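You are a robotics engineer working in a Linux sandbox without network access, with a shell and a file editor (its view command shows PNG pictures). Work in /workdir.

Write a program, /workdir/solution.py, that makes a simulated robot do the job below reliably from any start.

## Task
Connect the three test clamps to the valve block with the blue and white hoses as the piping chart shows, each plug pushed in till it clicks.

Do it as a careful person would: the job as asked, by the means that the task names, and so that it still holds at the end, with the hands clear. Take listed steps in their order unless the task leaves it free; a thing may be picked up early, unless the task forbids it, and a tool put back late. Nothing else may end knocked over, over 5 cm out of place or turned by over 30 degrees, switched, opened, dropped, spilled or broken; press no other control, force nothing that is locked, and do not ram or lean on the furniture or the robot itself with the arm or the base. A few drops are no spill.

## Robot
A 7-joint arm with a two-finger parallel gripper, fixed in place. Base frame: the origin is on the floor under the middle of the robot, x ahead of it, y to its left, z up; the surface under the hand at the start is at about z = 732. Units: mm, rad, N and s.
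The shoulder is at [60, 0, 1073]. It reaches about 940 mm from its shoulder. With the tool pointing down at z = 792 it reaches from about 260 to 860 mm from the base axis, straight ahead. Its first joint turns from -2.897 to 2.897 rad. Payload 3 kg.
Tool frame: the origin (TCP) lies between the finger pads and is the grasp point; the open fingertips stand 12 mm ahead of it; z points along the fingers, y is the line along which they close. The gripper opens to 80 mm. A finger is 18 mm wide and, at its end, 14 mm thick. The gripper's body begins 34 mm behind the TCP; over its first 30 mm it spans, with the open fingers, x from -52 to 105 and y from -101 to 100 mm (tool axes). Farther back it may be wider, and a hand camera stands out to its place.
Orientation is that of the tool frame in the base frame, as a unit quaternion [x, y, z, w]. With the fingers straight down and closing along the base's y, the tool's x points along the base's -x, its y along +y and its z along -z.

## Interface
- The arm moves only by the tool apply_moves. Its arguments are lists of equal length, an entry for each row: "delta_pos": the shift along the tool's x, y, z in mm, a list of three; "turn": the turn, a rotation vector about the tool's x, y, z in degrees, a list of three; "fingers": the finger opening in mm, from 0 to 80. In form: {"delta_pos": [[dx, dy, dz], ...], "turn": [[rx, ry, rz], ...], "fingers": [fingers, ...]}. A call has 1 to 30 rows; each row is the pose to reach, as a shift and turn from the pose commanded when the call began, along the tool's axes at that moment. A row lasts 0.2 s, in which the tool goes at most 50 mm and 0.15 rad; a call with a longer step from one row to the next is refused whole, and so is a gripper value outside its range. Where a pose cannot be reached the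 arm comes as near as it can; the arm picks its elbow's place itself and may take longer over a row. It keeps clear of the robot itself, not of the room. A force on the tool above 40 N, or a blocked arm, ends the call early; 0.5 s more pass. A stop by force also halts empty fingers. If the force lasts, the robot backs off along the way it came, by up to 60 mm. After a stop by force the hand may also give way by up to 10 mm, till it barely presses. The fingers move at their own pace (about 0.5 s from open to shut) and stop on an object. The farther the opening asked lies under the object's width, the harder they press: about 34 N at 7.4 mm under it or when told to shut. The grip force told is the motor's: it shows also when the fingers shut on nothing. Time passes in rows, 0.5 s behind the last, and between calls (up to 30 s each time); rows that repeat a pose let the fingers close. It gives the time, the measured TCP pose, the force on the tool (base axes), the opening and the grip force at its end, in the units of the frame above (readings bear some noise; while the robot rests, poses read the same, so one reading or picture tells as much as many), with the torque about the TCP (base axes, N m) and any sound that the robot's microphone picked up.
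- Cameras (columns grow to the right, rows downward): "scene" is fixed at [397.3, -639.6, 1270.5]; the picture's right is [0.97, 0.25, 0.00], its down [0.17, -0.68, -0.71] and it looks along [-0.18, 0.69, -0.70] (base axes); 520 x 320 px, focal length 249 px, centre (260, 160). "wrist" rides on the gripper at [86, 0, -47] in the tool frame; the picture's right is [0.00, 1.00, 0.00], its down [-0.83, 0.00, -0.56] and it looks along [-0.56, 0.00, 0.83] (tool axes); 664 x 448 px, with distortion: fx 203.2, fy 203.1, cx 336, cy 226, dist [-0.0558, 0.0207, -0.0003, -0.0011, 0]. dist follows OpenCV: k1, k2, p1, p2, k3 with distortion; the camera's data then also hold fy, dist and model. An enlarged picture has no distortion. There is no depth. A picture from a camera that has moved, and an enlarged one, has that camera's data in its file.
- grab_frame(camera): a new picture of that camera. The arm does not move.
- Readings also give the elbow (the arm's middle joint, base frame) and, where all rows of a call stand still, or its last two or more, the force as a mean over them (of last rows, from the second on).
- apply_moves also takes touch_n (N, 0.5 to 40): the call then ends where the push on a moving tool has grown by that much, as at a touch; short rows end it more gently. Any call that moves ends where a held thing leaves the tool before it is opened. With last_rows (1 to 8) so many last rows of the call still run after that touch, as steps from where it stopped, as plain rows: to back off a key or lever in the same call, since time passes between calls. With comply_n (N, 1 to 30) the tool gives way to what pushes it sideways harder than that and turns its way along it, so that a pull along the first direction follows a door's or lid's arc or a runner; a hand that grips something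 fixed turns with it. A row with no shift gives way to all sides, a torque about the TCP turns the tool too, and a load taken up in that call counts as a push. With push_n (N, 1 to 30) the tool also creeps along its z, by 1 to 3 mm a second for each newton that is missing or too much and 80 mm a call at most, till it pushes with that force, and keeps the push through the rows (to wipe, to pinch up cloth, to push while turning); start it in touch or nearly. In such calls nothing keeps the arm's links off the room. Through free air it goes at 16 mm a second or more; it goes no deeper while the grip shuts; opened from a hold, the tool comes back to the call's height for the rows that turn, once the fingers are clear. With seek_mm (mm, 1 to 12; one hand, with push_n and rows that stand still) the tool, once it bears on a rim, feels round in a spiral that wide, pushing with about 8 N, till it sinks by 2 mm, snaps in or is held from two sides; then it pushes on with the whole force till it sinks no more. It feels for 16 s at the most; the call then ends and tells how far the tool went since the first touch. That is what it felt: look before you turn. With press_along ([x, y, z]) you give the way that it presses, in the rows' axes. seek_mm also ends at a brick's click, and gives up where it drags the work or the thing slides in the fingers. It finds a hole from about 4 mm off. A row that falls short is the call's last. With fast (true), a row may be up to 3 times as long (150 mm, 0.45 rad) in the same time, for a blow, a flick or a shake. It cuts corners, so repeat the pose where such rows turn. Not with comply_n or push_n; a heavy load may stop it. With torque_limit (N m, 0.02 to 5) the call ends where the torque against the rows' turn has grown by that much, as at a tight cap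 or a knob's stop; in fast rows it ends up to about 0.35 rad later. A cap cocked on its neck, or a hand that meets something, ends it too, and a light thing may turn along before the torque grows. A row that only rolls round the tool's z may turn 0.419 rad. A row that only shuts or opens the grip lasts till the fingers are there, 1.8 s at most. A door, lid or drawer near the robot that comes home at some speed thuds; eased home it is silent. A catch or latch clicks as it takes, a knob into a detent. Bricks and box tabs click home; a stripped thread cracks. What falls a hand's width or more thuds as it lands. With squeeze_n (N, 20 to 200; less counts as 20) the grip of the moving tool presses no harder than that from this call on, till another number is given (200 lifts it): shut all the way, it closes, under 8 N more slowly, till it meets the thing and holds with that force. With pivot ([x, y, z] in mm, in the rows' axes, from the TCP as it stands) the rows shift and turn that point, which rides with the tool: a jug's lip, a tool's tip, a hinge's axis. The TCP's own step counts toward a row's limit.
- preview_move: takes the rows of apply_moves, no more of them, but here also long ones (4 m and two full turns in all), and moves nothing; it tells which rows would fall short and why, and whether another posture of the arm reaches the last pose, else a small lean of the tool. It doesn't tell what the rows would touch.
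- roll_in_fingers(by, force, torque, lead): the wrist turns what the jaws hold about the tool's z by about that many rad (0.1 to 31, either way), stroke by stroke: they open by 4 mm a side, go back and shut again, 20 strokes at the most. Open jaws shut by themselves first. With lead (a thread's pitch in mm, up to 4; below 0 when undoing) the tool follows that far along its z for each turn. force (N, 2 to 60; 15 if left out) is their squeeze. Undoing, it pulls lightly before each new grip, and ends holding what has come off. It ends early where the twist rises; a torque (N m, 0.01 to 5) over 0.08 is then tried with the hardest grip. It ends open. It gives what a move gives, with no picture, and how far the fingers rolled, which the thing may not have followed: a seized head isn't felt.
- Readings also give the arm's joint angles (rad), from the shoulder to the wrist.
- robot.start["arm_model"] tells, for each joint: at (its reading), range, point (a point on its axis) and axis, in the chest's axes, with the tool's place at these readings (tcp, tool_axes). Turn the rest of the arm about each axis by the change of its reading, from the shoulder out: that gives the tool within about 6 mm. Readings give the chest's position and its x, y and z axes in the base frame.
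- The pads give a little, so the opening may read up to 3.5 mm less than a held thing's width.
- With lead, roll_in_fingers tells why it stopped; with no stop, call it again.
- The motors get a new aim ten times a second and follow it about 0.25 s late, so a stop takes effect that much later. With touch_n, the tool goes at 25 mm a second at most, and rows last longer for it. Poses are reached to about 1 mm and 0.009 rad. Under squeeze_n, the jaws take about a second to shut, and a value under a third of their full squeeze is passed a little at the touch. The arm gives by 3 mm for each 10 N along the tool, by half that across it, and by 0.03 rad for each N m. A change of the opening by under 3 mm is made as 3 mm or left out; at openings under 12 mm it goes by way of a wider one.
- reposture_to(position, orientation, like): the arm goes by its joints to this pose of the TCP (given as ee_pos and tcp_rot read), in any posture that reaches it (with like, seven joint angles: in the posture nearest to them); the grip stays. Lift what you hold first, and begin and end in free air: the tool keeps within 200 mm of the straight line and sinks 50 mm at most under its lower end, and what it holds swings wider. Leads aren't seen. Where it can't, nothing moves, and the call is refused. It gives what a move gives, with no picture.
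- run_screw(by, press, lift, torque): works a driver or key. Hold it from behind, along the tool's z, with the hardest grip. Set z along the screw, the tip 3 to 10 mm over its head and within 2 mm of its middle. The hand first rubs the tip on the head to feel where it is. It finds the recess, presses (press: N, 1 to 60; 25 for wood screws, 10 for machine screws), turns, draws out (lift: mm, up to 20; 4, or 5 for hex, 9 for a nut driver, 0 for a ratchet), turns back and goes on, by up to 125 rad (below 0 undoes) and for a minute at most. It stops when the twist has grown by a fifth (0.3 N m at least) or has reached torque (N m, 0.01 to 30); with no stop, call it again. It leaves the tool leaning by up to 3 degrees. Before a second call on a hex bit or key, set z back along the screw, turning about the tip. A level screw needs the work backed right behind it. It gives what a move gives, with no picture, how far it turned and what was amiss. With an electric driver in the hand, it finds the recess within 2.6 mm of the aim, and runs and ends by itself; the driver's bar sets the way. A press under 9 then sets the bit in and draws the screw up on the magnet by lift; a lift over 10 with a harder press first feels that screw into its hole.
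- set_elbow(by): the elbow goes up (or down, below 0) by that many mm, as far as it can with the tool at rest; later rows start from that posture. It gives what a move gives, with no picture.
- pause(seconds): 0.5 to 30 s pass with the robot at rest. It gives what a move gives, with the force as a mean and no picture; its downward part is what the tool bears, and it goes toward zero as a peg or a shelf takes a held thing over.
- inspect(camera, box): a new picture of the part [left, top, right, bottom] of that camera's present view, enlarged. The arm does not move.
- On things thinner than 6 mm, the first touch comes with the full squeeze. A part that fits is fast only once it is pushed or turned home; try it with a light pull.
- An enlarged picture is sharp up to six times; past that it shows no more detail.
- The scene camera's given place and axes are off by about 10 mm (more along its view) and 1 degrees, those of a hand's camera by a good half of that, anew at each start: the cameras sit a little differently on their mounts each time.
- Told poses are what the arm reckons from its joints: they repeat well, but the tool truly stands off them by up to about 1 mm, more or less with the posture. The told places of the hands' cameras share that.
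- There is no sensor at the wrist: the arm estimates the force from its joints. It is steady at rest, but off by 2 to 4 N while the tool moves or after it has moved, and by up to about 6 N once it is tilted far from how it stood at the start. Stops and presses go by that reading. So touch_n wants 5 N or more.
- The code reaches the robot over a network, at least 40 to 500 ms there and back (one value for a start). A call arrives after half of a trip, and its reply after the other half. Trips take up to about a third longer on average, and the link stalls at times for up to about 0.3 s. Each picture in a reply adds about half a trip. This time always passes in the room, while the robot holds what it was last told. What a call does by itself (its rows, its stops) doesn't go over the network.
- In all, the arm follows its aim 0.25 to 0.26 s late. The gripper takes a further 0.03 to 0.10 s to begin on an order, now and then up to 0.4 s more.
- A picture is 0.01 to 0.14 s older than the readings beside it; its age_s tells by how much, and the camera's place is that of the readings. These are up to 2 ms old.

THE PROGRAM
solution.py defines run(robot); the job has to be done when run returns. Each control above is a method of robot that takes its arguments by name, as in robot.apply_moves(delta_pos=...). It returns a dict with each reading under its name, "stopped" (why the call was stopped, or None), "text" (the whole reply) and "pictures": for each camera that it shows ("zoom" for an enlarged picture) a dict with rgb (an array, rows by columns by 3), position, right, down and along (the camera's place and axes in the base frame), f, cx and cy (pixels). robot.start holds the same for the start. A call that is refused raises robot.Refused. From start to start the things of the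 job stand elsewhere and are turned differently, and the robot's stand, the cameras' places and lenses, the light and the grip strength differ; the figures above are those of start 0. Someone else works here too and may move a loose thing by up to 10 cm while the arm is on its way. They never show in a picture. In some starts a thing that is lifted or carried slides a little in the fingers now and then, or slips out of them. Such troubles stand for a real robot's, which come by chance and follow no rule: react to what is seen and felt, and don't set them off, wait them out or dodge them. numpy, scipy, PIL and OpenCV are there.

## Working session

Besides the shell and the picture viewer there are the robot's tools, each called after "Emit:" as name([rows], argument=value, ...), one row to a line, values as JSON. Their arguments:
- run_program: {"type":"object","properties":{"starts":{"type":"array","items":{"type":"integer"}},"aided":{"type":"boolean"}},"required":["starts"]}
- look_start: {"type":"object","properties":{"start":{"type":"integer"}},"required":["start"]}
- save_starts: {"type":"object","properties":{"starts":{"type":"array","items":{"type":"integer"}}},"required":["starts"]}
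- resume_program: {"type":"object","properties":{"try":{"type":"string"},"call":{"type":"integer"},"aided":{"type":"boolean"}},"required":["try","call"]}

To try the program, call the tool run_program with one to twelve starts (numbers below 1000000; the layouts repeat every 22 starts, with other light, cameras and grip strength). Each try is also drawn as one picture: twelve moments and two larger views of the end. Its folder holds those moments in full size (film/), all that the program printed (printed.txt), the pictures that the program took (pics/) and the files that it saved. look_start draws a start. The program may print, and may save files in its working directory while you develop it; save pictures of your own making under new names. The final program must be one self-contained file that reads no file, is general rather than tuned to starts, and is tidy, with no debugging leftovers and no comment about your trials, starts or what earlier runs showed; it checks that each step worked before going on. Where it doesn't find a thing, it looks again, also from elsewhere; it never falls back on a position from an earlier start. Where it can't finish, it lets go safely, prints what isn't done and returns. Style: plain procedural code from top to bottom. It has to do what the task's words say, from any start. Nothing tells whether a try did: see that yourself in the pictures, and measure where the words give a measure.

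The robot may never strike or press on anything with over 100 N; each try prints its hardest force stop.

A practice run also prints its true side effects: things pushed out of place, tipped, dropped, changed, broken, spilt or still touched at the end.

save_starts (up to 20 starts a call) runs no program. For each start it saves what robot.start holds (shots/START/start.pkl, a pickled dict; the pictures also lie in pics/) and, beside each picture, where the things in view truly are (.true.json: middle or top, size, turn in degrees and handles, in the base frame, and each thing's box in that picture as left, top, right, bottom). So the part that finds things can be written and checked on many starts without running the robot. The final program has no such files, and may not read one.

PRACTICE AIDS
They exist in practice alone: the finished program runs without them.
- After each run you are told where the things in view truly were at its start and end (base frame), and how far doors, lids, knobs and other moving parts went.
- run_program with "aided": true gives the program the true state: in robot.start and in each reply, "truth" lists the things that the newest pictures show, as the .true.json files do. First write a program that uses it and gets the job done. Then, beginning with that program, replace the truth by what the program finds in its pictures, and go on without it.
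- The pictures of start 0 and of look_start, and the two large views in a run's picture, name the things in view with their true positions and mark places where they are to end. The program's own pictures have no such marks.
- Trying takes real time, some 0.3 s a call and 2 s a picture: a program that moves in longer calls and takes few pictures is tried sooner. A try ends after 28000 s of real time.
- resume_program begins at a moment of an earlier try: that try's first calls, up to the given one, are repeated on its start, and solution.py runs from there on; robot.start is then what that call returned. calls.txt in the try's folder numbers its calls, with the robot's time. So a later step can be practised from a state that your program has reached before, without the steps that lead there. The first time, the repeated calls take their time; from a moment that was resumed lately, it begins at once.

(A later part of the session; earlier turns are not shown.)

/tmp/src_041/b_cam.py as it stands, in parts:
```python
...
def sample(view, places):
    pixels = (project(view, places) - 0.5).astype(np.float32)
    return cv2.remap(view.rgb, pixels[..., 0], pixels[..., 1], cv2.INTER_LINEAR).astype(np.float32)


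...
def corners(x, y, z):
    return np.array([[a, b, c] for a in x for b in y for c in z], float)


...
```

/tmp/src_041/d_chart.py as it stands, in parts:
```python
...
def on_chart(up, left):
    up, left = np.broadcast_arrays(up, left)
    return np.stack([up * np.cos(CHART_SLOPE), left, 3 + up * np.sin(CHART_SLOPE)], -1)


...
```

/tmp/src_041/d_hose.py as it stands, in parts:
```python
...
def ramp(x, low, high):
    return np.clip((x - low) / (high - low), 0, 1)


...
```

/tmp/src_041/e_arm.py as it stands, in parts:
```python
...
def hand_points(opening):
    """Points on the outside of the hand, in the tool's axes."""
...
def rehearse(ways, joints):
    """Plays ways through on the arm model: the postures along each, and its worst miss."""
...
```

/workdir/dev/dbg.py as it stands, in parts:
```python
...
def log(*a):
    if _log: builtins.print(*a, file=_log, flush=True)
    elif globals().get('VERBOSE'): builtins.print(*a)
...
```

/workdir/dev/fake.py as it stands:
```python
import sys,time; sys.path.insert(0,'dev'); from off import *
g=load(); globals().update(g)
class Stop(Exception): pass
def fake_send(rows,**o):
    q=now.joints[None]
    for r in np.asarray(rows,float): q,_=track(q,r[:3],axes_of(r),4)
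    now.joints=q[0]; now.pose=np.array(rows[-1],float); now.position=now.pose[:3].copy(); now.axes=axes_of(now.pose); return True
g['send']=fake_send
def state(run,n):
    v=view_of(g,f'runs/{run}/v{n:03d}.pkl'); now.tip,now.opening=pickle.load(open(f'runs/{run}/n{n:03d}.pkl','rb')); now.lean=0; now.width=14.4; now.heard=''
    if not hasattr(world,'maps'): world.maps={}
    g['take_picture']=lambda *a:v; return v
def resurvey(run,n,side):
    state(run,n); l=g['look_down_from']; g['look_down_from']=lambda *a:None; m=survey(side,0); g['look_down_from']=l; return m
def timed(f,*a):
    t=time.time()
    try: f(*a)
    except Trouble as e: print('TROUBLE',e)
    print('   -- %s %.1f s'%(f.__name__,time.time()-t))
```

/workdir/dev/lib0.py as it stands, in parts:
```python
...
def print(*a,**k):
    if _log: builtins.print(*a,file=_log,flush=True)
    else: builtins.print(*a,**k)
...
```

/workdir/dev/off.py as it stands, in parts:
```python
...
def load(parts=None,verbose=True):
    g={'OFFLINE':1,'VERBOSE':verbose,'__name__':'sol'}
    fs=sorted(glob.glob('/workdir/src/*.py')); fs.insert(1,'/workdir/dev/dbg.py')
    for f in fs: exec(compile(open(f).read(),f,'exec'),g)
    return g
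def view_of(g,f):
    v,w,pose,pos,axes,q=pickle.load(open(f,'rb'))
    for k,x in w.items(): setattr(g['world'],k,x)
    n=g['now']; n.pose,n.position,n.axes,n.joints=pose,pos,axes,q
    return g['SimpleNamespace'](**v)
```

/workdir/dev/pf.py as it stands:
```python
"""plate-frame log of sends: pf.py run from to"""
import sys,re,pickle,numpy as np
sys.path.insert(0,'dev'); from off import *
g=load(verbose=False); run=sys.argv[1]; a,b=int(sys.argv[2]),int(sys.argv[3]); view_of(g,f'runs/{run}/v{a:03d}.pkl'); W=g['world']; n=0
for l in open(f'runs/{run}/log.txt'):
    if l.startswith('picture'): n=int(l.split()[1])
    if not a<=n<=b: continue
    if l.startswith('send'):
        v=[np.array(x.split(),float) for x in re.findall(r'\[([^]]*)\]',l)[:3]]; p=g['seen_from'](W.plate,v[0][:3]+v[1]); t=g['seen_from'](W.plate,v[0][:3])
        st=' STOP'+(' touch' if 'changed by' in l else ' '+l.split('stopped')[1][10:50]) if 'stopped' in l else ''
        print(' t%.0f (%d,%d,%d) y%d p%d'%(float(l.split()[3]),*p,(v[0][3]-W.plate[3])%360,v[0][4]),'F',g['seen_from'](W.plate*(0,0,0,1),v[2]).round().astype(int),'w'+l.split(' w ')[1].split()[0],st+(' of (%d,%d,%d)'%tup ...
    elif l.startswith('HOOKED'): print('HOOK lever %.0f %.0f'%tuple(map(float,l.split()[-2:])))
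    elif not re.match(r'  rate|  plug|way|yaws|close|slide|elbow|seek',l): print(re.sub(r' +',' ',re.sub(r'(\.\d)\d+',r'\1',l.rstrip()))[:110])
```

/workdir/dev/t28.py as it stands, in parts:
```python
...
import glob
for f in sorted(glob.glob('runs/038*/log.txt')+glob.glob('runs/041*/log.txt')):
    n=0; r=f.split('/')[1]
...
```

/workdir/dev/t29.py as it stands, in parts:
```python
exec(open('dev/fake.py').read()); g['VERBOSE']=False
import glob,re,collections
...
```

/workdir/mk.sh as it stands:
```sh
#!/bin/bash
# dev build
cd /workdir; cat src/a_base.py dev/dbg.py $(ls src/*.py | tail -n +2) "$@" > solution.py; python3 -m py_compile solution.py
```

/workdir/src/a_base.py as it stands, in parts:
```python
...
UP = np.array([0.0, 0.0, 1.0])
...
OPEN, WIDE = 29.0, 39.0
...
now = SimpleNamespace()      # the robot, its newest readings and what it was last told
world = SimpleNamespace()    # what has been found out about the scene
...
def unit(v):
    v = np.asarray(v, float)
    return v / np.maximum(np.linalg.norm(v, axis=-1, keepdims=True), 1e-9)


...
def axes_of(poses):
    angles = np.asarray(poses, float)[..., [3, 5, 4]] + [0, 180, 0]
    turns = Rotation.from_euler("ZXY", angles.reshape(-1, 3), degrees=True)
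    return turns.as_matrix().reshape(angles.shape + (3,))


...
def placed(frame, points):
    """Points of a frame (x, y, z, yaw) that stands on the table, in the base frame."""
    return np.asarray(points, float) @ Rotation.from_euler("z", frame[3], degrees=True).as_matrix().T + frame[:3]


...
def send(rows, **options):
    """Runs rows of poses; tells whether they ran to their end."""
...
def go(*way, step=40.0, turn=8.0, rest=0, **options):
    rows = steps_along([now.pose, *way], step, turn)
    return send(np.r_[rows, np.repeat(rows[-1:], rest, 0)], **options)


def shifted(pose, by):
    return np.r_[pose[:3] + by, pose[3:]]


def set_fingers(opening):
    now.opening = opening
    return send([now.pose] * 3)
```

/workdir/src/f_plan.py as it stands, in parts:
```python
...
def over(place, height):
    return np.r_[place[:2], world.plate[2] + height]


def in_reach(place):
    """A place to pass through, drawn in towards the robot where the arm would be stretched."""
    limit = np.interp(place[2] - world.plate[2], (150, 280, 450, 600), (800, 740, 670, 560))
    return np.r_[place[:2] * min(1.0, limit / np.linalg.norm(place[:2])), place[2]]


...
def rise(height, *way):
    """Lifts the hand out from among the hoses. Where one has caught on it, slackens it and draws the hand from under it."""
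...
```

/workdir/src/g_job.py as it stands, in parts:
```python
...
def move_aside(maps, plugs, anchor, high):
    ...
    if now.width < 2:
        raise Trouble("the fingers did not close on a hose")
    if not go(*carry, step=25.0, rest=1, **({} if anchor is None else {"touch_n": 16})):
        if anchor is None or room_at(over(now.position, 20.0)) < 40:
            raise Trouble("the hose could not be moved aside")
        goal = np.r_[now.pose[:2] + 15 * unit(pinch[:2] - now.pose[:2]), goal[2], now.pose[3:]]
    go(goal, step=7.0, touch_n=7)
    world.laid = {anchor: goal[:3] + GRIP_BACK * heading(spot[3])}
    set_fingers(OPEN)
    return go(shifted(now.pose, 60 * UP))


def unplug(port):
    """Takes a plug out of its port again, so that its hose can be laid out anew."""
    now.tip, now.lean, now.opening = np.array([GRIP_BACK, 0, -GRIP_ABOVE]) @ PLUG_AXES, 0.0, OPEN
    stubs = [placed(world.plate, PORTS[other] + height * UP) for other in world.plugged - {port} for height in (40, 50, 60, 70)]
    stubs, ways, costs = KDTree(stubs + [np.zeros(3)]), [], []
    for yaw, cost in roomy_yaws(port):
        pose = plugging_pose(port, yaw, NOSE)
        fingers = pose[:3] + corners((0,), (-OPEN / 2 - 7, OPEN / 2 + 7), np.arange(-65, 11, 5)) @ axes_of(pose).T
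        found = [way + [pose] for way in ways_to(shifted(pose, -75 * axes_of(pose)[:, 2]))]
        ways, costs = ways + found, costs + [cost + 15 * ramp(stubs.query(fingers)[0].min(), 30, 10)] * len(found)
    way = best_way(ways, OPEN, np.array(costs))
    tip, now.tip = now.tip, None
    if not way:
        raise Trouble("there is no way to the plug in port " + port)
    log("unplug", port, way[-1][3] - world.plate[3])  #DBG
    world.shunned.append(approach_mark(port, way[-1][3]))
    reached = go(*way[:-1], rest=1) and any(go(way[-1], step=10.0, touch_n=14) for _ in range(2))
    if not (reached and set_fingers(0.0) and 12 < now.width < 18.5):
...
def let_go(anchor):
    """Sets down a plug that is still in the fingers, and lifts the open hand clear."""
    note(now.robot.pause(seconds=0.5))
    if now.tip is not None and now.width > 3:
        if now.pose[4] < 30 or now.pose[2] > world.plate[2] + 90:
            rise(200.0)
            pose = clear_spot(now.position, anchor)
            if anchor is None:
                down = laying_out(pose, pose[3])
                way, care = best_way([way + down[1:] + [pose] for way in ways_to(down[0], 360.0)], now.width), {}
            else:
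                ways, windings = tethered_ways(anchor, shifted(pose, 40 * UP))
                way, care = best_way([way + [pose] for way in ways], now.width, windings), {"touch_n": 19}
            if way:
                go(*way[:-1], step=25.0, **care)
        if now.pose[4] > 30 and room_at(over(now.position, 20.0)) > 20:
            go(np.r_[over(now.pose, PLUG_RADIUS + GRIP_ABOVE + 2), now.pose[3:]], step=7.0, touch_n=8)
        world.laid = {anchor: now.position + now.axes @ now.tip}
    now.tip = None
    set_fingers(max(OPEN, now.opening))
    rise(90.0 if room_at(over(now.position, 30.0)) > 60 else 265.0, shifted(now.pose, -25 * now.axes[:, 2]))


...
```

```bash
cd /workdir; grep -B1 -A3 "^unplug X OUT 16" runs/043_start336/log.txt | cut -c1-220; python3 dev/pf.py 043_start336 25 33 | cut -c1-150 | tail -32
```

```text
way 75 of 180 cost 34.3 step 0.38 margin 0.00 ends [-0.94 -1.03  1.87  2.9  -0.62 -0.38  2.07]
unplug X OUT 165.0
send 20 t 720.1 to [ 329.98  206.93  864.87 -194.8   -43.      0.  ] err [-0.38  0.37 17.83] F [-2.8 -1.6  2. ] w 29.4 q [-0.36 -0.68  1.68  3.03  0.78  0.06  0.81]  
send 8 t 723.7 to [ 379.43  193.86  810.02 -194.8   -43.      0.  ] err [-7.53  2.54 11.48] F [-3.  -0.9  1.4] w 29.4 q [-1.13 -0.59  2.21  2.93  0.56 -0.3   0.89]  
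send 3 t 725.1 to [ 379.43  193.86  810.02 -194.8   -43.      0.  ] err [-8.43  2.04 13.08] F [-6.16 -1.45  6.83] w 0.0 q [-1.12 -0.59  2.2   2.94  0.57 -0.3   0.89]  
--
way 87 of 192 cost 38.0 step 0.34 margin 0.00 ends [-0.94 -0.94  1.87  2.89 -0.59 -0.25  2.08]
unplug X OUT 160.0
send 20 t 837.2 to [ 331.52  211.88  864.87 -199.8   -43.      0.  ] err [-0.32 -0.48 13.53] F [-2.6 -1.9  0.3] w 29.0 q [-0.37 -0.69  1.62  3.03  0.42  0.1   1.18]  
send 8 t 840.8 to [ 379.65  194.55  810.02 -199.8   -43.      0.  ] err [-5.35  1.85  8.98] F [-5.4 -1.   0.3] w 29.0 q [-1.01 -0.69  2.07  2.93  0.29 -0.21  1.24]  
send 3 t 842.2 to [ 379.65  194.55  810.02 -199.8   -43.      0.  ] err [-5.55  1.65  9.08] F [-5.6  -1.81  0.5 ] w 14.0 q [-1.01 -0.69  2.07  2.93  0.29 -0.21  1.24]  
 t998 (93,270,405) y179 p22 F [-1 -1 -2] w29.4 
picture 32
spot [ 40. 390. 16.3] 0.0
no way miss 0.2 []
no way miss 0.2 []
no way miss 0.1 []
aside [-106.7 244.1 16. ] 258.7 1.3 to [ 40. 390. 20.] False
 t1004 (-106,244,42) y258 p0 F [-2 -1  0] w39.2 
 t1006 (-105,244,18) y258 p0 F [-2 -1  3] w39.5 
 t1007 (-105,245,18) y258 p0 F [-2 -1  3] w32.5 
 t1011 (40,390,40) y181 p0 F [-2  0  0] w32.2 
 t1012 (40,390,21) y181 p0 F [-1 -1  1] w32.2 
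 t1013 (40,389,21) y181 p0 F [-1 -1  1] w32.5 
 t1014 (40,389,81) y181 p0 F [ 0  0 -1] w32.5 
heard thud
 t1016 (44,385,279) y179 p14 F [-1 -1 -1] w29.4  STOP  the held thing left the tool; the comma of (109,294,413)
TROUBLE the hand was held up on its way
 t1019 (44,385,279) y180 p14 F [-1 -1 -1] w29.4 
 t1020 (50,384,303) y180 p14 F [-2  0 -2] w29.4 
===== X OUT 2A blue None
 t1023 (91,269,405) y179 p22 F [0 0 0] w29.4 
picture 33
spot [ 40. 390. 16.3] 0.0
aside [ 50.9 233.6 16. ] 247.7 0.0 to [ 40. 390. 20.] False
 t1030 (50,232,41) y247 p0 F [ 0 -1  1] w39.2 
 t1031 (51,233,16) y247 p0 F [-1 -1  0] w39.2 
 t1032 (50,233,16) y247 p0 F [-1  0  0] w16.4 
 t1036 (40,389,39) y221 p0 F [-2 -2 -1] w16.4 
 t1037 (40,389,20) y221 p0 F [-1 -1 -1] w16.4 
 t1038 (40,389,20) y221 p0 F [-1  0 -1] w28.7 
 t1040 (39,389,79) y221 p0 F [-2 -2 -1] w28.7 
 t1044 (109,293,414) y179 p14 F [-1 -1  0] w28.7 
```

```bash
cd /workdir; for r in runs/038* runs/041*; do python3 dev/pf.py $(basename $r) 1 300 2>/dev/null | grep -A5 "^aside" | awk -v r=$(basename $r) '/^aside/{a=$0; n=0; s=""} {n++; if(n>=3&&n<=5) s=s" |"$2" "$(NF-0)" "$8; if(n==5) print substr(r,10), substr(a,7,36), s}'; done | grep -v " 16\. \]" | cut -c1-170 | head -60
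```

```text
(no output)
```

```bash
cd /workdir; cat > dev/t30.py <<'E'
import glob,re,numpy as np,pickle
for f in sorted(glob.glob('runs/038*/log.txt')+glob.glob('runs/04[14-9]*/log.txt')):
    L=open(f).read().split('\n'); n=0
    for i,l in enumerate(L):
        if l.startswith('picture'): n=int(l.split()[1])
        if l.startswith('aside'):
            z0=pickle.load(open(f.replace('log.txt','v%03d.pkl'%n),'rb'))[1]['plate'][2]
            p=np.array(re.findall(r'\[([^]]*)\]',l)[0].split(),float); out=[]
            for m in L[i+1:i+9]:
                if m.startswith('send'):
                    v=[np.array(x.split(),float) for x in re.findall(r'\[([^]]*)\]',m)[:3]]
                    out.append('z%.1f w%.0f%s'%(v[0][2]+v[1][2]-z0,float(m.split(' w ')[1].split()[0]),'!' if 'stopped' in m else ''))
                if m.startswith('TROUBLE'): out.append(m[8:40]); break
                if m.startswith(('way','picture')): break
            if p[2]<15: print(f.split('/')[1][9:],n,p.round(),l.split()[-1],' | '.join(out[1:7]))
E
python3 dev/t30.py | cut -c1-170
```

```text
221 64 [  16. -227.   11.] False z35.3 w39 | z11.4 w39 | z12.2 w39 | z12.3 w4 | z34.5 w4 | z13.6 w4
222 18 [  -7. -257.   11.] False z12.3 w38 | z15.9 w38 | z15.8 w4 | z39.4 w4 | z19.0 w4 | z19.0 w28
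223 17 [-64. 248.  11.] False z11.5 w39! | z12.3 w39 | z12.3 w5 | z34.6 w4 | z14.9 w4 | z14.5 w30
223 62 [  24. -255.   11.] False z11.2 w39 | z11.2 w39 | z11.2 w5 | z34.0 w5 | z14.2 w5 | z14.2 w30
224 76 [ -25. -248.   11.] False z11.5 w40! | z13.0 w40 | z13.0 w4 | z35.0 w4 | z15.3 w4 | z15.4 w29
226 27 [-52. 256.  11.] False z37.2 w39 | z12.1 w39 | z14.6 w39 | z14.6 w4 | z35.4 w4 | z15.6 w4
226 123 [ 90. 229.  11.] False z35.0 w38 | z11.8 w38 | z12.3 w38 | z12.4 w5 | z34.1 w5 | z14.7 w5
226 132 [115. 232.  11.] False z35.7 w39 | z11.7 w39 | z12.8 w39 | z12.7 w4 | z35.3 w4 | z15.5 w4
229 37 [ 81. 258.  11.] False z12.0 w38 | z14.0 w38 | z14.4 w4 | z35.8 w4 | z15.4 w4 | z15.6 w29
229 76 [  41. -258.   11.] False z11.2 w38 | z12.6 w38 | z12.5 w4 | z35.2 w4 | z15.6 w4 | z15.5 w29
230 42 [-59. 269.  11.] False z12.2 w40 | z13.2 w39 | z13.5 w5 | z34.7 w5 | z15.1 w5 | z15.1 w29
239 103 [ -72. -269.   11.] False z11.8 w38! | z12.8 w38 | z12.8 w4 | z34.9 w4 | z15.3 w4 | z15.3 w29
240 17 [-62. 259.  11.] False z11.5 w39! | z12.7 w39 | z12.6 w5 | z35.0 w5 | z15.1 w5 | z14.9 w29
240 29 [ 85. 277.  11.] False z12.9 w39 | z15.9 w39 | z16.3 w5 | z36.9 w5 | z17.2 w5 | z17.2 w29
241 28 [ 26. 275.  11.] False z11.7 w39! | z12.9 w39 | z12.9 w5 | z35.2 w5 | z15.3 w5 | z15.2 w29
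241 61 [  41. -257.   11.] False z12.7 w39 | z16.3 w39 | z16.1 w4 | z37.2 w4 | z16.7 w4 | z16.8 w28
332 18 [  -7. -257.   13.] False z14.3 w39 | z14.4 w4 | z38.2 w4 | z18.5 w4 | z18.1 w29 | z78.0 w29
334 69 [  15. -227.   13.] False z14.6 w39 | z14.3 w5 | z37.7 w5 | z18.3 w5 | z18.3 w28 | z78.2 w28
335 33 [130. 239.  13.] False z12.5 w39 | z14.2 w39 | z14.1 w5 | z37.4 w5 | z16.5 w5 | z16.7 w28
335 80 [  49. -237.   13.] False z13.0 w39 | z15.2 w39 | z15.1 w5 | z37.0 w5 | z16.6 w5 | z16.8 w29
336 27 [-175.  191.   13.] False z12.6 w38 | z13.6 w38 | z13.5 w4 | z35.9 w4 | z16.1 w4 | z16.0 w29
336 114 [126. 181.  13.] False z37.8 w39 | z13.5 w39 | z15.2 w39 | z16.7 w5 | z77.6 w4! | the hose could not be moved asid
336 115 [152. 170.  13.] False z17.2 w39 | z17.1 w4 | z82.9 w4! | the hose could not be moved asid
336 173 [  53. -222.   13.] False z13.2 w40 | z14.5 w40 | z14.5 w4 | z36.7 w4 | z16.6 w4 | z16.6 w28
336 180 [ 73. 210.  13.] False z12.4 w40 | z13.3 w40 | z13.4 w4 | z36.6 w4 | z17.0 w4 | z17.0 w29
339 32 [ 99. 255.  13.] False z13.5 w38 | z15.3 w38 | z15.3 w5 | z37.9 w5 | z17.9 w5 | z18.0 w28
339 76 [  98. -238.   13.] False z12.8 w39 | z13.4 w39 | z13.4 w4 | z37.0 w4 | z17.4 w4 | z17.5 w29
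342 18 [181. 284.  13.] False z14.9 w39 | z14.8 w5 | z40.1 w4 | z20.2 w4 | z20.2 w29 | z79.8 w29
342 53 [  6. 353.  13.] False z37.4 w39 | z12.6 w39 | z13.8 w39 | z13.7 w5 | z37.0 w5 | z17.2 w5
342 54 [ 95. 453.  13.] True z38.1 w39 | z13.3 w39 | z14.8 w39 | z14.9 w5 | z176.8 w5 | z36.9 w5
342 55 [ 54. 301.  13.] True z13.4 w39 | z15.1 w39 | z15.1 w0 | the fingers did not close on a h
342 56 [ 30. 333.  13.] False z38.0 w39 | z12.6 w39 | z13.8 w39 | z14.1 w5 | z37.3 w5 | z18.2 w5
342 92 [ -48. -257.   13.] False z12.6 w39 | z13.8 w39 | z13.7 w5 | z36.7 w5 | z16.5 w5 | z16.6 w29
343 17 [103. 350.  13.] False z12.5 w39 | z13.9 w39 | z13.6 w5 | z36.1 w5 | z16.7 w5 | z16.9 w29
343 23 [ 83. 291.  13.] False z13.3 w39 | z15.4 w39 | z15.3 w5 | z36.2 w5 | z16.7 w5 | z16.7 w29
343 29 [ 11. 378.  13.] False z14.4 w39 | z13.4 w4 | z37.3 w4 | z18.0 w4 | z18.0 w29 | z77.3 w29
343 57 [  40. -367.   13.] False z12.9 w39 | z14.5 w39 | z14.5 w5 | z36.6 w5 | z17.0 w5 | z16.8 w29
343 58 [  88. -510.   13.] True z12.9 w39 | z14.3 w39 | z14.3 w5 | z306.6 w5 | z36.3 w5 | z16.3 w5
343 59 [  14. -340.   13.] True z12.1 w39 | z13.0 w39 | z13.4 w5 | z116.6 w5 | z36.7 w5 | z17.1 w5
343 60 [ 142. -327.   13.] True z37.8 w39 | z12.9 w39 | z14.2 w39 | z14.2 w5 | z236.3 w5 | z36.9 w5
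343 76 [ 100. -436.   13.] False z12.9 w39 | z14.0 w39 | z14.0 w5 | z36.9 w5 | z18.0 w5 | z17.9 w28
345 17 [174. 264.  13.] False z17.0 w39! | z17.9 w39 | z18.0 w5 | z36.8 w5 | z17.6 w5 | z16.4 w29
345 34 [-20. 238.  13.] False z13.0 w39 | z14.1 w39 | z14.2 w5 | z36.8 w5 | z16.4 w5 | z16.5 w28
345 62 [  1. 234.  13.] False z14.4 w39 | z13.9 w5 | z36.8 w5 | z17.3 w5 | z17.2 w29 | z76.7 w29
347 27 [ 64. 254.  13.] False z12.1 w39! | z13.5 w39 | z13.5 w4 | z36.6 w4 | z16.6 w4 | z16.7 w29
349 62 [ 156. -160.   13.] False z13.3 w39 | z14.5 w39 | z14.5 w5 | z36.9 w4 | z16.3 w4 | z16.5 w29
349 86 [ -83. -272.   13.] False z12.8 w40 | z14.0 w40 | z14.2 w5 | z36.5 w5 | z17.3 w5 | z17.3 w29
```

```bash
cd /workdir; python3 - <<'E'
def sub(p,a,b):
    s=open(p).read(); assert s.count(a)==1,(p,a,s.count(a)); open(p,'w').write(s.replace(a,b))
p='src/g_job.py'
sub('src/a_base.py','''    return send([now.pose] * 3)
''','''    return send([now.pose] * 3)


def open_fingers():
    return set_fingers(now.opening or max(OPEN, now.width + 10))
''')
sub(p,'''    set_fingers(OPEN)
    return go(shifted(now.pose, 60 * UP))''','''    open_fingers()
    return go(shifted(now.pose, 60 * UP))''')
sub(p,"    set_fingers(max(OPEN, now.opening))\n","    open_fingers()\n")
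sub(p,'''    set_fingers(OPEN)
    rise(265.0''','''    open_fingers()
    rise(265.0''')
sub(p,'''        fingers = pose[:3] + corners((0,), (-OPEN / 2 - 7, OPEN / 2 + 7), np.arange(-65, 11, 5)) @ axes_of(pose).T
''','''        swept = pose[:3] + (hand_points(OPEN) - corners((0,), (0,), np.arange(0, 70, 10))[:, None]) @ axes_of(pose).T
''')
sub(p,"15 * ramp(stubs.query(fingers)[0].min(), 30, 10)","15 * ramp(stubs.query(swept)[0].min(), 20, 5)")
E
python3 dev/mv.py v/a.png 4 0.52 runs/041_start335/v0{68,69,70,71}.pkl runs/041_start347/v0{60,61,62,63}.pkl runs/041_start349/v0{57,58,59,60}.pkl runs/041_start343/v0{57,58,59,60}.pkl runs/041_start332/v0{53,54,61,62}.pkl; for a in "335 68 71" "347 60 63" "349 57 60"; do set -- $a; awk "/^picture $2\$/,/^unplug/" runs/041_start$1/log.txt | grep -E "^picture|rate.* 0 room|^aside|^spot|doubts" | sed 's/  */ /g' | cut -c1-110; done
```

```text
picture 68
doubts [0.35]
 rate [ 69.97 -246.5 8. ] 0 room -17.4 clutter 0.05 0
spot [ 40. -350. 16.3] 0.03259999999999991
aside [ 74.45 -214.82 16. ] -98.04446968697417 0.0735834289342165 to [ 40. -350. 20.] False
picture 69
doubts [1.2]
 rate [ 63.96 -261.81 8. ] 0 room -4.7 clutter 0.27 0
spot [ 40. -350. 16.3] 0.03259999999999991
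aside [ 80.47 -234.4 16. ] -121.04446968697422 1.1925886750221253 to [ 40. -350. 20.] False
picture 70
doubts [1.15]
 rate [ 37.88 -273.71 8. ] 0 room -4.7 clutter 0.17 0
spot [ 40. -360. 16.3] 0.038246045547219575
aside [ 57.6 -248.51 16. ] -128.04446968697437 0.47694929242134093 to [ 40. -360. 20.] False
picture 71
doubts [1.2]
 rate [ 40.76 -273.18 8. ] 0 room -4.7 clutter 0.18 0
picture 60
doubts [0.17]
 rate [ -91.33 -282.46 8. ] 0 room -14.2 clutter 0.21 0
spot [ 40. -350. 16.3] 0.03259999999999991
aside [ -97.08 -250.98 16. ] -79.63264823289674 0.8156340599060059 to [ 40. -350. 20.] False
picture 61
doubts [1.2]
 rate [ -17.65 -277.57 8. ] 0 room -1.4 clutter 0.15 0
spot [ 40. -350. 16.3] 0.03259999999999991
aside [ -37.95 -252.83 16. ] -50.63264823289646 1.2061711132526398 to [ 40. -350. 20.] False
picture 62
doubts [1.11]
 rate [ 8.56 -285.13 8. ] 0 room 10.8 clutter 0.02 0
spot [ 40. -360. 16.3] 0.038246045547219575
aside [ -14.61 -263.05 16. ] -43.63264823289678 0.3674292892217636 to [ 40. -360. 20.] False
picture 63
doubts [1.2]
 rate [ -3.83 -288.2 8. ] 0 room 3.9 clutter 0.09 0
picture 57
doubts [0.11]
 rate [ 83.24 -229.34 8. ] 0 room -14.5 clutter 0.05 0
spot [ 40. -350. 16.3] 0.03259999999999991
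aside [ 97.87 -200.88 16. ] -77.19779420773754 14.772306152805687 to [ 40. -350. 20.] False
picture 58
doubts [1.2]
 rate [ 77.05 -255.78 8. ] 0 room -4.7 clutter 0.05 0
spot [ 40. -350. 16.3] 0.03259999999999991
aside [ 93.63 -228.41 16. ] -121.19779420773787 0.05010017273598351 to [ 40. -350. 20.] False
picture 59
doubts [1.02]
 rate [ 62.09 -289.88 8. ] 0 room 2.0 clutter 0.00 0
spot [ 20. -350. 16.3] 0.051601937948104214
aside [ 78.67 -262.51 16. ] -121.19779420773787 0.05 to [ 20. -350. 20.] False
picture 60
doubts [1.09]
 rate [ 48.03 -284.99 8. ] 0 room 0.1 clutter 0.01 0
```

View /workdir/v/a.png

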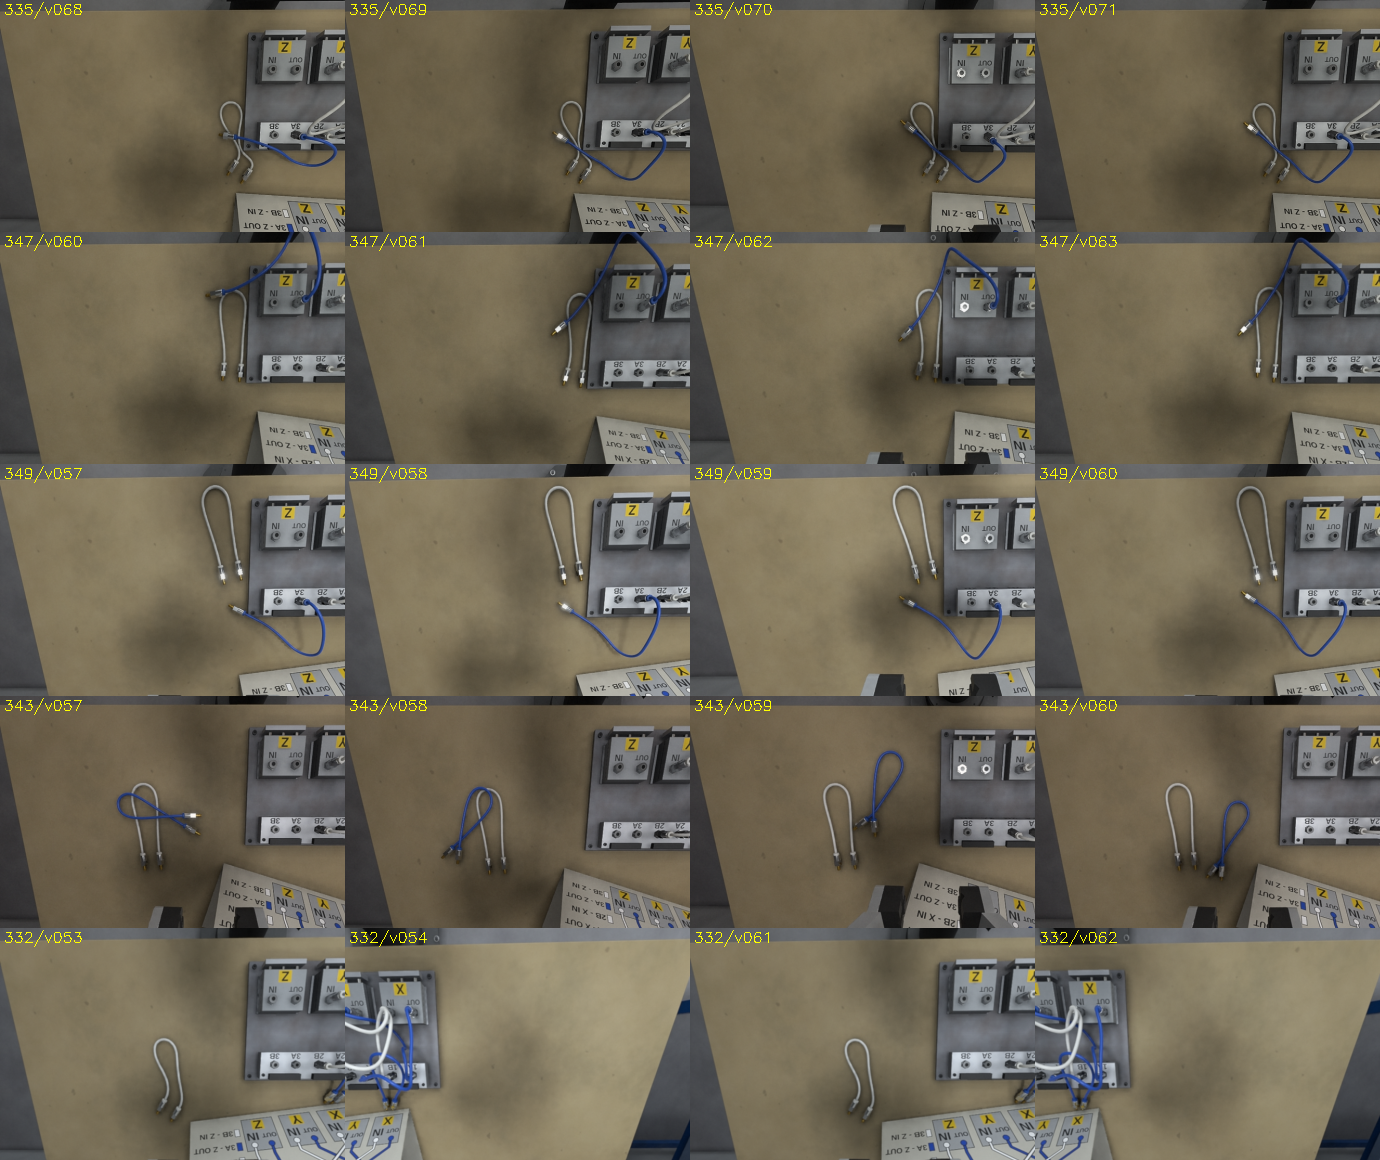

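```bash
cd /workdir; cat > dev/t31.py <<'E'
exec(open('dev/fake.py').read()); g['VERBOSE']=False
import glob
T=[]
for f in sorted(glob.glob('runs/03[048]*/log.txt')+glob.glob('runs/041*/log.txt')):
    r=f.split('/')[1]; n=0; last=None
    for l in open(f):
        if l.startswith('picture'): n=int(l.split()[1])
        if l.startswith('  plug'): last=n
    if not last: continue
    v=view_of(g,f'runs/{r}/v{last:03d}.pkl'); up,left=np.mgrid[200:-40:-3.,260:-260:-3.]
    im=np.ascontiguousarray(sample(v,placed(world.chart,on_chart(up,left))).astype(np.uint8)[...,::-1])
    cv2.rectangle(im,(17,-2),(157,67),(0,0,255),1); cv2.putText(im,r[9:],(60,78),0,.4,(0,255,255),1); T.append(im)
T+=[T[0]*0]*(-len(T)%7)
cv2.imwrite('v/a.png',np.vstack([np.hstack(T[k:k+7]) for k in range(0,len(T),7)]))
E
python3 dev/t31.py
```

```text
(no output)
```

View /workdir/v/a.png

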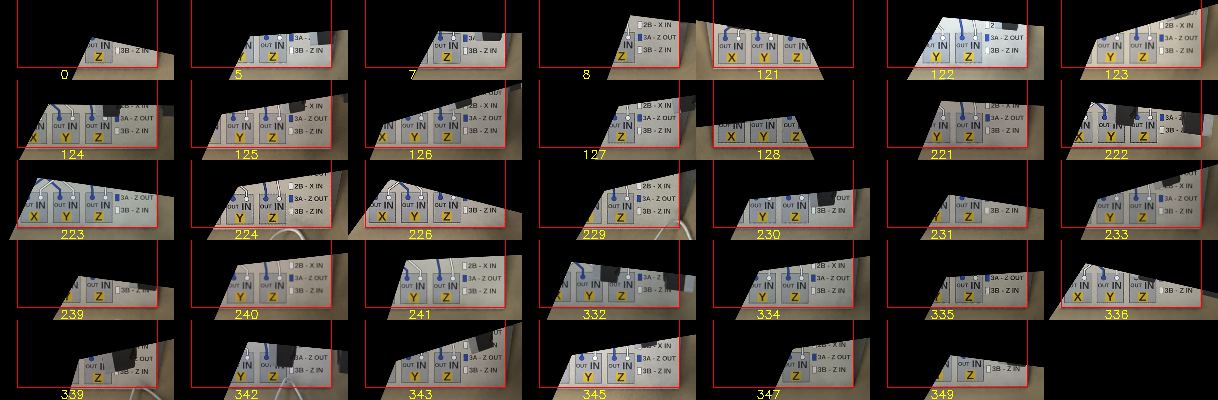

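```bash
cd /workdir; python3 dev/resume.py 041_start336 44 'now.pose = pose_of(now.position, now.axes); now.tip=None; now.opening=OPEN; world.plugged.add("X IN"); world.laid={"X IN":world.laid}
fit_next_plug(*lines_left()[0])
check_ports()'
```

```text
177 446.0 s inspect
```

Emit:
resume_program(try="041_start336", call=185)

```text
start 336: the program ran to its end; ended at 506 s after 22 calls; force stops 0; side effects: none; picture: runs/044_start336/film.png
truly, at the start (base frame, mm): blue test hose middle [334.0, 274.0, 724.0]; blue hose plug middle [440.0, 313.0, 728.0], turned -170.0 degrees; blue hose plug middle [447.0, 272.0, 728.0], turned -170.0 degrees; blue test hose middle [514.0, 439.0, 724.0]; blue hose plug middle [621.0, 477.0, 728.0], turned -171.0 degrees; blue hose plug middle [628.0, 436.0, 728.0], turned -171.0 degrees; blue test hose middle [472.0, -237.0, 726.0]; blue hose plug middle [584.0, -246.0, 728.0], turned 163.0 degrees; blue hose plug middle [574.0, -287.0, 728.0], turned 166.0 degrees; white test hose middle [545.0, 361.0, 724.0]; white hose plug middle [659.0, 355.0, 728.0], turned 166.0 degrees; white hose plug middle [649.0, 314.0, 728.0], turned 166.0 degrees; white test hose middle [450.0, -174.0, 729.0]; white hose plug middle [562.0, -153.0, 728.0], turned 162.0 degrees; white hose plug middle [542.0, -190.0, 728.0], turned 147.0 degrees; white test hose middle [445.0, -412.0, 724.0]
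truly, at the end (base frame, mm): blue test hose middle [463.0, 156.0, 883.0]; blue hose plug middle [388.0, 192.0, 794.0], turned 55.0 degrees; blue hose plug middle [522.0, 74.0, 783.0], turned 180.0 degrees; blue test hose middle [478.0, 78.0, 822.0]; blue hose plug middle [388.0, 74.0, 794.0], turned -60.0 degrees; blue hose plug middle [522.0, 174.0, 783.0], turned -46.0 degrees; blue test hose middle [472.0, -237.0, 726.0]; blue hose plug middle [584.0, -246.0, 728.0], turned 163.0 degrees; blue hose plug middle [574.0, -287.0, 728.0], turned 166.0 degrees; white test hose middle [442.0, 74.0, 884.0]; white hose plug middle [522.0, 126.0, 783.0], turned -102.0 degrees; white hose plug middle [388.0, 26.0, 794.0], turned -41.0 degrees; white test hose middle [450.0, -174.0, 729.0]; white hose plug middle [562.0, -153.0, 728.0], turned 162.0 degrees; white hose plug middle [542.0, -190.0, 728.0], turned 147.0 degrees; white test hose middle [357.0, 248.0, 772.0]
2B to X IN: the plug was held up or lost on its way; trying again
```

```bash
cd /workdir; python3 dev/pf.py 044_start336 1 20 | cut -c1-150 | head -50; head -8 runs/044_start336/log.txt | cut -c1-200
```

```text
picture 1
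doubts [0.2]
 t483 (-35,299,71) y54 p47 F [-1  0  1] w29.4 
picture 2
 t484 (-23,315,35) y56 p47 F [-1  2  0] w29.4 
 t485 (-23,316,16) y56 p47 F [-2  0  1] w29.4 
picture 3
 t487 (-23,316,16) y56 p47 F [-2  0  1] w14.3 
took high -0.0 width 14.3
 t488 (-23,315,71) y56 p47 F [-1  1  0] w15.7 
picture 4
held 38.8 2.6 -19.3 (-8.3) lean 0.0 clear 0.7 width 15.7
second 295.0 extra 1.3
 t489 (-23,315,70) y250 p7 F [-1  1  0] w0.0  STOP  the held thing left the tool; the comma of (-18,22,249)
TROUBLE the plug was held up or lost on its way
 t492 (-23,315,70) y56 p47 F [-2  1  0] w29.0 
 t494 (-33,299,89) y56 p47 F [-1  0  1] w29.0 
 t500 (62,90,324) y179 p22 F [ 0  0 -1] w29.0 
picture 5
 t503 (22,0,324) y179 p22 F [ 0  0 -1] w29.0 
picture 6
 t506 (62,-89,324) y179 p22 F [ 0 -1 -2] w29.0 
picture 7
check ['2B', '3A', '3B', 'Z IN', 'Z OUT']
===== X IN 2B white X IN
no way miss 2.6020589115130033 []
send 15 t 470.1 to [ 361.9    91.   1120.52 -114.83  -42.1    -0.1 ] err [   0.1     1.   -105.42] F [-1.  -0.2  0.1] w 29.4 q [-1.83  0.97  2.08  2.64  2.63 -0.58 -3.64]  
elbow 476.4 [0.47 0.3  0.06 1.49 0.17 1.68 0.51] [ 0.42 -0.25  0.06] None
picture 1
  plug white [ -1.55 347.27   8.  ] yaw 55 score 2.9 len 380 False inf
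doubts [0.26]
  rate [ -1.55 347.27   8.  ] 0 room 25.5 clutter 0.00 0
```

```bash
cd /workdir; python3 dev/resume.py 041_start336 44 'now.pose = pose_of(now.position, now.axes); now.tip=None; now.opening=OPEN; world.plugged.add("X IN")
for k in range(2):
    note(robot.set_elbow(by=200)); print(now.reply["clock"], now.joints, now.position, now.reply["elbow"], now.reply["text"][-200:])
now.pose = pose_of(now.position, now.axes)
out = unit(now.pose[:3] * (1, 1, 0))
for d in (0, 50, 100):
    for pitch in (-43, -20, 0):
        p = np.r_[over(now.pose[:3] + d * out, 400.0), now.pose[3], pitch, 0]
        rows = steps_along([now.pose, p], 20, 4); ax = axes_of(now.pose)
        r = robot.preview_move(delta_pos=((rows[:, :3] - now.pose[:3]) @ ax).tolist(), turn=Rotation.from_matrix(ax.T @ axes_of(rows)).as_rotvec(degrees=True).tolist(), fingers=[OPEN] * len(rows))
        print(d, pitch, len(rows), r["text"][:170], "model miss %.3f" % rehearse([[now.pose, p]], now.joints)[2][0])'
```

```text
177 446.0 s inspect
```

Emit:
resume_program(try="041_start336", call=185)

```text
start 336: the program ran to its end; ended at 471 s after 12 calls; force stops 0; side effects: none; picture: runs/045_start336/film.png
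truly, at the start (base frame, mm): blue test hose middle [334.0, 274.0, 724.0]; blue hose plug middle [440.0, 313.0, 728.0], turned -170.0 degrees; blue hose plug middle [447.0, 272.0, 728.0], turned -170.0 degrees; blue test hose middle [514.0, 439.0, 724.0]; blue hose plug middle [621.0, 477.0, 728.0], turned -171.0 degrees; blue hose plug middle [628.0, 436.0, 728.0], turned -171.0 degrees; blue test hose middle [472.0, -237.0, 726.0]; blue hose plug middle [584.0, -246.0, 728.0], turned 163.0 degrees; blue hose plug middle [574.0, -287.0, 728.0], turned 166.0 degrees; white test hose middle [545.0, 361.0, 724.0]; white hose plug middle [659.0, 355.0, 728.0], turned 166.0 degrees; white hose plug middle [649.0, 314.0, 728.0], turned 166.0 degrees; white test hose middle [450.0, -174.0, 729.0]; white hose plug middle [562.0, -153.0, 728.0], turned 162.0 degrees; white hose plug middle [542.0, -190.0, 728.0], turned 147.0 degrees; white test hose middle [445.0, -412.0, 724.0]
truly, at the end (base frame, mm): blue test hose middle [463.0, 156.0, 883.0]; blue hose plug middle [388.0, 192.0, 794.0], turned 55.0 degrees; blue hose plug middle [522.0, 74.0, 783.0], turned 180.0 degrees; blue test hose middle [478.0, 78.0, 822.0]; blue hose plug middle [388.0, 74.0, 794.0], turned -60.0 degrees; blue hose plug middle [522.0, 174.0, 783.0], turned -46.0 degrees; blue test hose middle [472.0, -237.0, 726.0]; white test hose middle [442.0, 74.0, 884.0]; white hose plug middle [522.0, 126.0, 783.0], turned -102.0 degrees; white hose plug middle [388.0, 26.0, 794.0], turned -41.0 degrees; white test hose middle [450.0, -174.0, 729.0]; white hose plug middle [542.0, -190.0, 728.0], turned 147.0 degrees; white test hose middle [357.0, 254.0, 781.0]; white hose plug middle [440.0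, 379.0, 728.0], turned 134.0 degrees; white hose plug middle [388.0, 144.0, 794.0], turned -115.0 degrees
468.9 [-1.81  0.96  2.    2.68  2.57 -0.51 -3.64] [362.  91. 985.] [77.0, -249.9, 1281.9] -0.511, -3.636]
elbow: [77.0, -249.9, 1281.9]
out of reach, approached as far as the arm can: row 1
chest position: [-0.0, -0.2, 1073.2]
chest axes: [[1.0, 0.0, 0.0], [0.0, 1.0, 0.0], [0.0, 0.0, 1.0]]
469.8 [-1.81  0.96  2.    2.68  2.56 -0.51 -3.64] [361.9  91.  984.9] [76.9, -251.2, 1282.0] -0.511, -3.636]
elbow: [76.9, -251.2, 1282.0]
out of reach, approached as far as the arm can: row 1
chest position: [-0.0, -0.2, 1073.2]
chest axes: [[1.0, 0.0, 0.0], [0.0, 1.0, 0.0], [0.0, 0.0, 1.0]]
0 -43 7 would fall short: row 2, 3, 4, 5, 6, 7 (row 2: joint 6, 7 at its end (1 is at the shoulder); short by 8.0 mm and 0.0 rad; another posture of the arm reaches the last pose model miss 0.295
0 -20 7 would fall short: row 2, 3, 4, 5, 6, 7 (row 2: joint 6, 7 at its end (1 is at the shoulder); short by 19.0 mm and 0.052 rad; another posture of the arm reaches the last p model miss 0.630
0 0 11 would fall short: row 2, 3, 4, 5, 6, 7, 8, 9, 10, 11 (row 2: joint 6, 7 at its end (1 is at the shoulder); short by 9.0 mm and 0.035 rad; another posture of the arm reach model miss 0.941
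50 -43 8 would fall short: row 3, 4, 5, 6, 7, 8 (row 3: joint 6, 7 at its end (1 is at the shoulder); short by 19.0 mm and 0.0 rad; another posture of the arm reaches the last pos model miss 0.268
50 -20 8 would fall short: row 2, 3, 4, 5, 6, 7, 8 (row 2: joint 6, 7 at its end (1 is at the shoulder); short by 13.0 mm and 0.035 rad; another posture of the arm reaches the las model miss 0.625
50 0 11 would fall short: row 2, 3, 4, 5, 6, 7, 8, 9, 10, 11 (row 2: joint 6, 7 at its end (1 is at the shoulder); short by 8.0 mm and 0.035 rad; another posture of the arm reach model miss 0.945
100 -43 9 would fall short: row 3, 4, 5, 6, 7, 8, 9 (row 3: joint 6, 7 at its end (1 is at the shoulder); short by 10.0 mm and 0.0 rad; another posture of the arm reaches the last  model miss 0.270
100 -20 9 would fall short: row 2, 3, 4, 5, 6, 7, 8, 9 (row 2: joint 6, 7 at its end (1 is at the shoulder); short by 9.0 mm and 0.017 rad; another posture of the arm reaches the l model miss 0.645
100 0 11 would fall short: row 2, 3, 4, 5, 6, 7, 8, 9, 10, 11 (row 2: joint 6, 7 at its end (1 is at the shoulder); short by 9.0 mm and 0.035 rad; another posture of the arm reach model miss 0.986
```

```bash
cd /workdir; for f in runs/041*/log.txt runs/038*/log.txt; do awk -v f=$f '/^send/{s=$0} /^elbow/{if(p ~ /^no way/) print substr(f,15,3), s} {p=$0}' $f; done | sed 's/err.*w [0-9.]*//; s/  */ /g' | cut -c1-150; grep -n "def track" -A12 src/e_arm.py | head -3
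```

```text
334 send 22 t 332.8 to [ 316.72 133.08 985.75 -109.97 -45.3 0. ] q [ 1.42 -1.18 -0.99 2.88 2.26 -0.54 -3.2 ] 
335 send 22 t 433.7 to [ 317.11 185.23 985.65 -109.96 -43. 0. ] q [ 1.64 -1.06 -0.91 2.9 2.01 -0.5 -2.72] 
336 send 21 t 328.5 to [ 362.85 137.41 985.52 -114.8 -43. 0. ] q [ 1.51 -1.04 -1.05 2.76 2.2 -0.51 -3.09] 
336 send 21 t 466.8 to [ 363.04 90.93 985.52 -114.8 -42.14 0. ] q [-1.76 1.07 2.02 2.72 2.36 -0.57 -3.41] 
339 send 22 t 455.7 to [ 317.55 232.06 986.21 -109.47 -43.15 0. ] q [ 1.63 -0.78 -0.84 2.81 2.23 -0.28 -2.81] 
339 send 22 t 625.1 to [ 313.55 188.87 986.21 -114.47 -44.58 0. ] q [ 1.51 -0.97 -0.78 2.96 1.99 -0.37 -2.55] 
342 send 22 t 1132.9 to [ 362.81 139.44 986.38 -114.86 -43. 0. ] q [ 1.52 -1.04 -1.04 2.77 2.17 -0.51 -3.05] 
343 send 22 t 972.8 to [ 288.95 255.35 984.79 -105.19 -41.84 0. ] q [ 1.72 -0.75 -0.77 2.83 2.17 -0.3 -2.67] 
345 send 22 t 521.9 to [ 351.91 90.96 984.99 -124.99 -46.01 0. ] q [ 1.26 -1.12 -0.95 2.9 2.12 -0.48 -2.95] 
345 send 9 t 767.7 to [ 373.04 68.41 984.99 -119.99 -43. 0. ] q [ 1.32 -1.1 -1.12 2.72 2.31 -0.57 -3.35] 
347 send 22 t 387.1 to [ 352.67 92.35 985.83 -125.37 -43.86 0. ] q [ 1.28 -1.1 -0.94 2.88 2.12 -0.5 -2.91] 
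349 send 22 t 536.0 to [ 363.73 141.65 986. -115.8 -43. 0. ] q [ 1.51 -1.01 -1.03 2.77 2.18 -0.49 -3.03] 
222 send 22 t 993.9 to [ 322.88 221.67 985.82 -105.17 -43.15 0. ] q [ 1.69 -0.85 -0.97 2.76 2.3 -0.35 -3.06] 
224 send 22 t 352.1 to [ 318.03 133.31 985.99 -109.9 -43. 0. ] q [ 1.45 -1.14 -0.99 2.85 2.28 -0.56 -3.2 ] 
226 send 22 t 537.1 to [ 357.43 91.98 985.35 -119.92 -43. 0. ] q [ 1.35 -1.11 -1.04 2.8 2.22 -0.56 -3.15] 
226 send 22 t 3366.3 to [ 314.75 -91.86 985.35 -179.92 -51.03 0. ] q [-0.23 -0.04 -0.2 3.03 2.66 0.75 -3.06] 
229 send 22 t 459.8 to [ 317.31 234.26 986.03 -110.01 -43. 0. ] q [ 1.61 -0.75 -0.79 2.82 2.17 -0.26 -2.71] 
229 send 22 t 616.8 to [ 312.02 188.31 986.03 -115.01 -46.01 0. ] q [ 1.44 -0.94 -0.73 2.97 2.05 -0.3 -2.61] 
230 send 7 t 234.1 to [ 152.24 720.26 809.88 -164.1 47. 0. ] q [1.19 1.52 0.36 0.41 0.31 1.68 0.97] 
233 send 22 t 1158.8 to [ 322.49 217.31 986.34 -104.84 -47.45 0. ] q [ 1.67 -0.96 -0.97 2.82 2.15 -0.34 -2.94] 
239 send 22 t 571.9 to [ 355.11 139.39 985.34 -120.08 -47. 0. ] q [ 1.44 -1.09 -0.93 2.93 1.91 -0.45 -2.67] 
239 send 22 t 642.2 to [ 362.64 140.96 985.34 -115.08 -43. 0. ] q [-1.65 0.99 2.11 2.76 2.24 -0.46 -3.11] 
28:def track(joints, position, axes, rounds):
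29-    """Follows tool poses by the least joint motion, as the robot does. Also gives the miss, in radians or 300 mm."""
30-    for _ in range(rounds):
```

```bash
cd /workdir; cat > dev/t32.py <<'E'
exec(open('dev/fake.py').read()); g['VERBOSE']=False
import glob,re
for f in sorted(glob.glob('runs/038*/log.txt')+glob.glob('runs/041*/log.txt')):
    r=f.split('/')[1]; L=open(f).read().split('\n'); n=0
    for i,l in enumerate(L):
        if l.startswith('picture'): n=int(l.split()[1])
        if l.startswith('send'): s=l
        if l.startswith('elbow') and L[i-1].startswith('no way'):
            state(r,n); v=[np.array(x.split(),float) for x in re.findall(r'\[([^]]*)\]',s)[:4]]; now.pose,now.joints=v[0],v[3]
            out=unit(now.pose[:3]*(1,1,0)); C=corners((0,60,120),(0,-15,-30,-45),(0,))
            ways=[[now.pose,np.r_[in_reach(over(now.pose[:3]+d*out,400.)),now.pose[3],now.pose[4]+p,0]] for d,p,_ in C]
            rows,post,miss=rehearse(ways,now.joints)
            print(r[9:],' '.join('%4.2f%s'%(post[k,-1,5],'*' if miss[k]<.025 else ' ') for k in range(len(C))))
E
python3 dev/t32.py
```

```text
222 -0.58  -0.54* -0.33* -0.16* -0.58  -0.49* -0.25* -0.03* -0.58  -0.49* -0.22* 0.04*
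224 -0.58  -0.58  -0.58  -0.48  -0.58  -0.58  -0.51* -0.39* -0.58  -0.58  -0.47* -0.34*
226 -0.58  -0.58  -0.56* -0.45  -0.58  -0.58  -0.49* -0.37* -0.58  -0.58  -0.46* -0.32*
226 -0.58  -0.50  -0.28  -0.11  -0.58  -0.24  0.14  0.41  -0.48  -0.04  0.37  0.75 
229 -0.58  -0.49* -0.18* 0.17* -0.58  -0.43* -0.02* 0.37* -0.58  -0.40* 0.06* 0.49*
229 -0.58  -0.56* -0.29* -0.01  -0.58  -0.45* -0.02* 0.39* -0.58  -0.39* 0.15* 0.56*
230 2.21  2.57  2.75  2.79  2.21  2.57  2.75  2.79  2.21  2.57  2.75  2.79 
233 -0.58  -0.54* -0.33* -0.16* -0.58  -0.48* -0.22* 0.03* -0.58  -0.47* -0.17* 0.15*
239 -0.58  -0.58  -0.42* -0.22  -0.58  -0.57* -0.24* 0.21* -0.58  -0.54* -0.06* 0.39*
239 -0.58  -0.58  -0.46* -0.34* -0.58  -0.58* -0.39* -0.24* -0.58  -0.58* -0.37* -0.19*
334 -0.58  -0.58  -0.57* -0.47  -0.58  -0.58  -0.49* -0.38  -0.58  -0.58  -0.44* -0.33*
335 -0.58  -0.58  -0.48* -0.29* -0.58  -0.58  -0.35* 0.03* -0.58  -0.58* -0.26* 0.23*
336 -0.58  -0.58  -0.49* -0.37  -0.58  -0.58  -0.43* -0.27* -0.58  -0.58  -0.40* -0.23*
336 -0.58  -0.58  -0.58  -0.51  -0.58  -0.58  -0.55* -0.46* -0.58  -0.58  -0.54* -0.45*
339 -0.58  -0.48* -0.20* 0.10* -0.58  -0.42* -0.07* 0.30* -0.58  -0.40* 0.01* 0.41*
339 -0.58  -0.58  -0.34* -0.04  -0.58  -0.52* -0.07* 0.38* -0.58  -0.46* 0.12* 0.55*
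342 -0.58  -0.58  -0.50* -0.37  -0.58  -0.58  -0.43* -0.27* -0.58  -0.58  -0.40* -0.22*
343 -0.58  -0.51* -0.20* 0.17* -0.58  -0.44* -0.03* 0.37* -0.58  -0.42* 0.06* 0.49*
345 -0.58  -0.58  -0.49* -0.37  -0.58  -0.58* -0.37* -0.19* -0.58  -0.55* -0.29* -0.04*
345 -0.58  -0.58  -0.58  -0.50  -0.58  -0.58  -0.54* -0.44* -0.58  -0.58  -0.53* -0.43*
347 -0.58  -0.58  -0.51* -0.37  -0.58  -0.58  -0.39* -0.18* -0.58  -0.58* -0.31* -0.02*
349 -0.58  -0.58  -0.47* -0.33* -0.58  -0.58  -0.39* -0.21* -0.58  -0.58  -0.37* -0.16*
```

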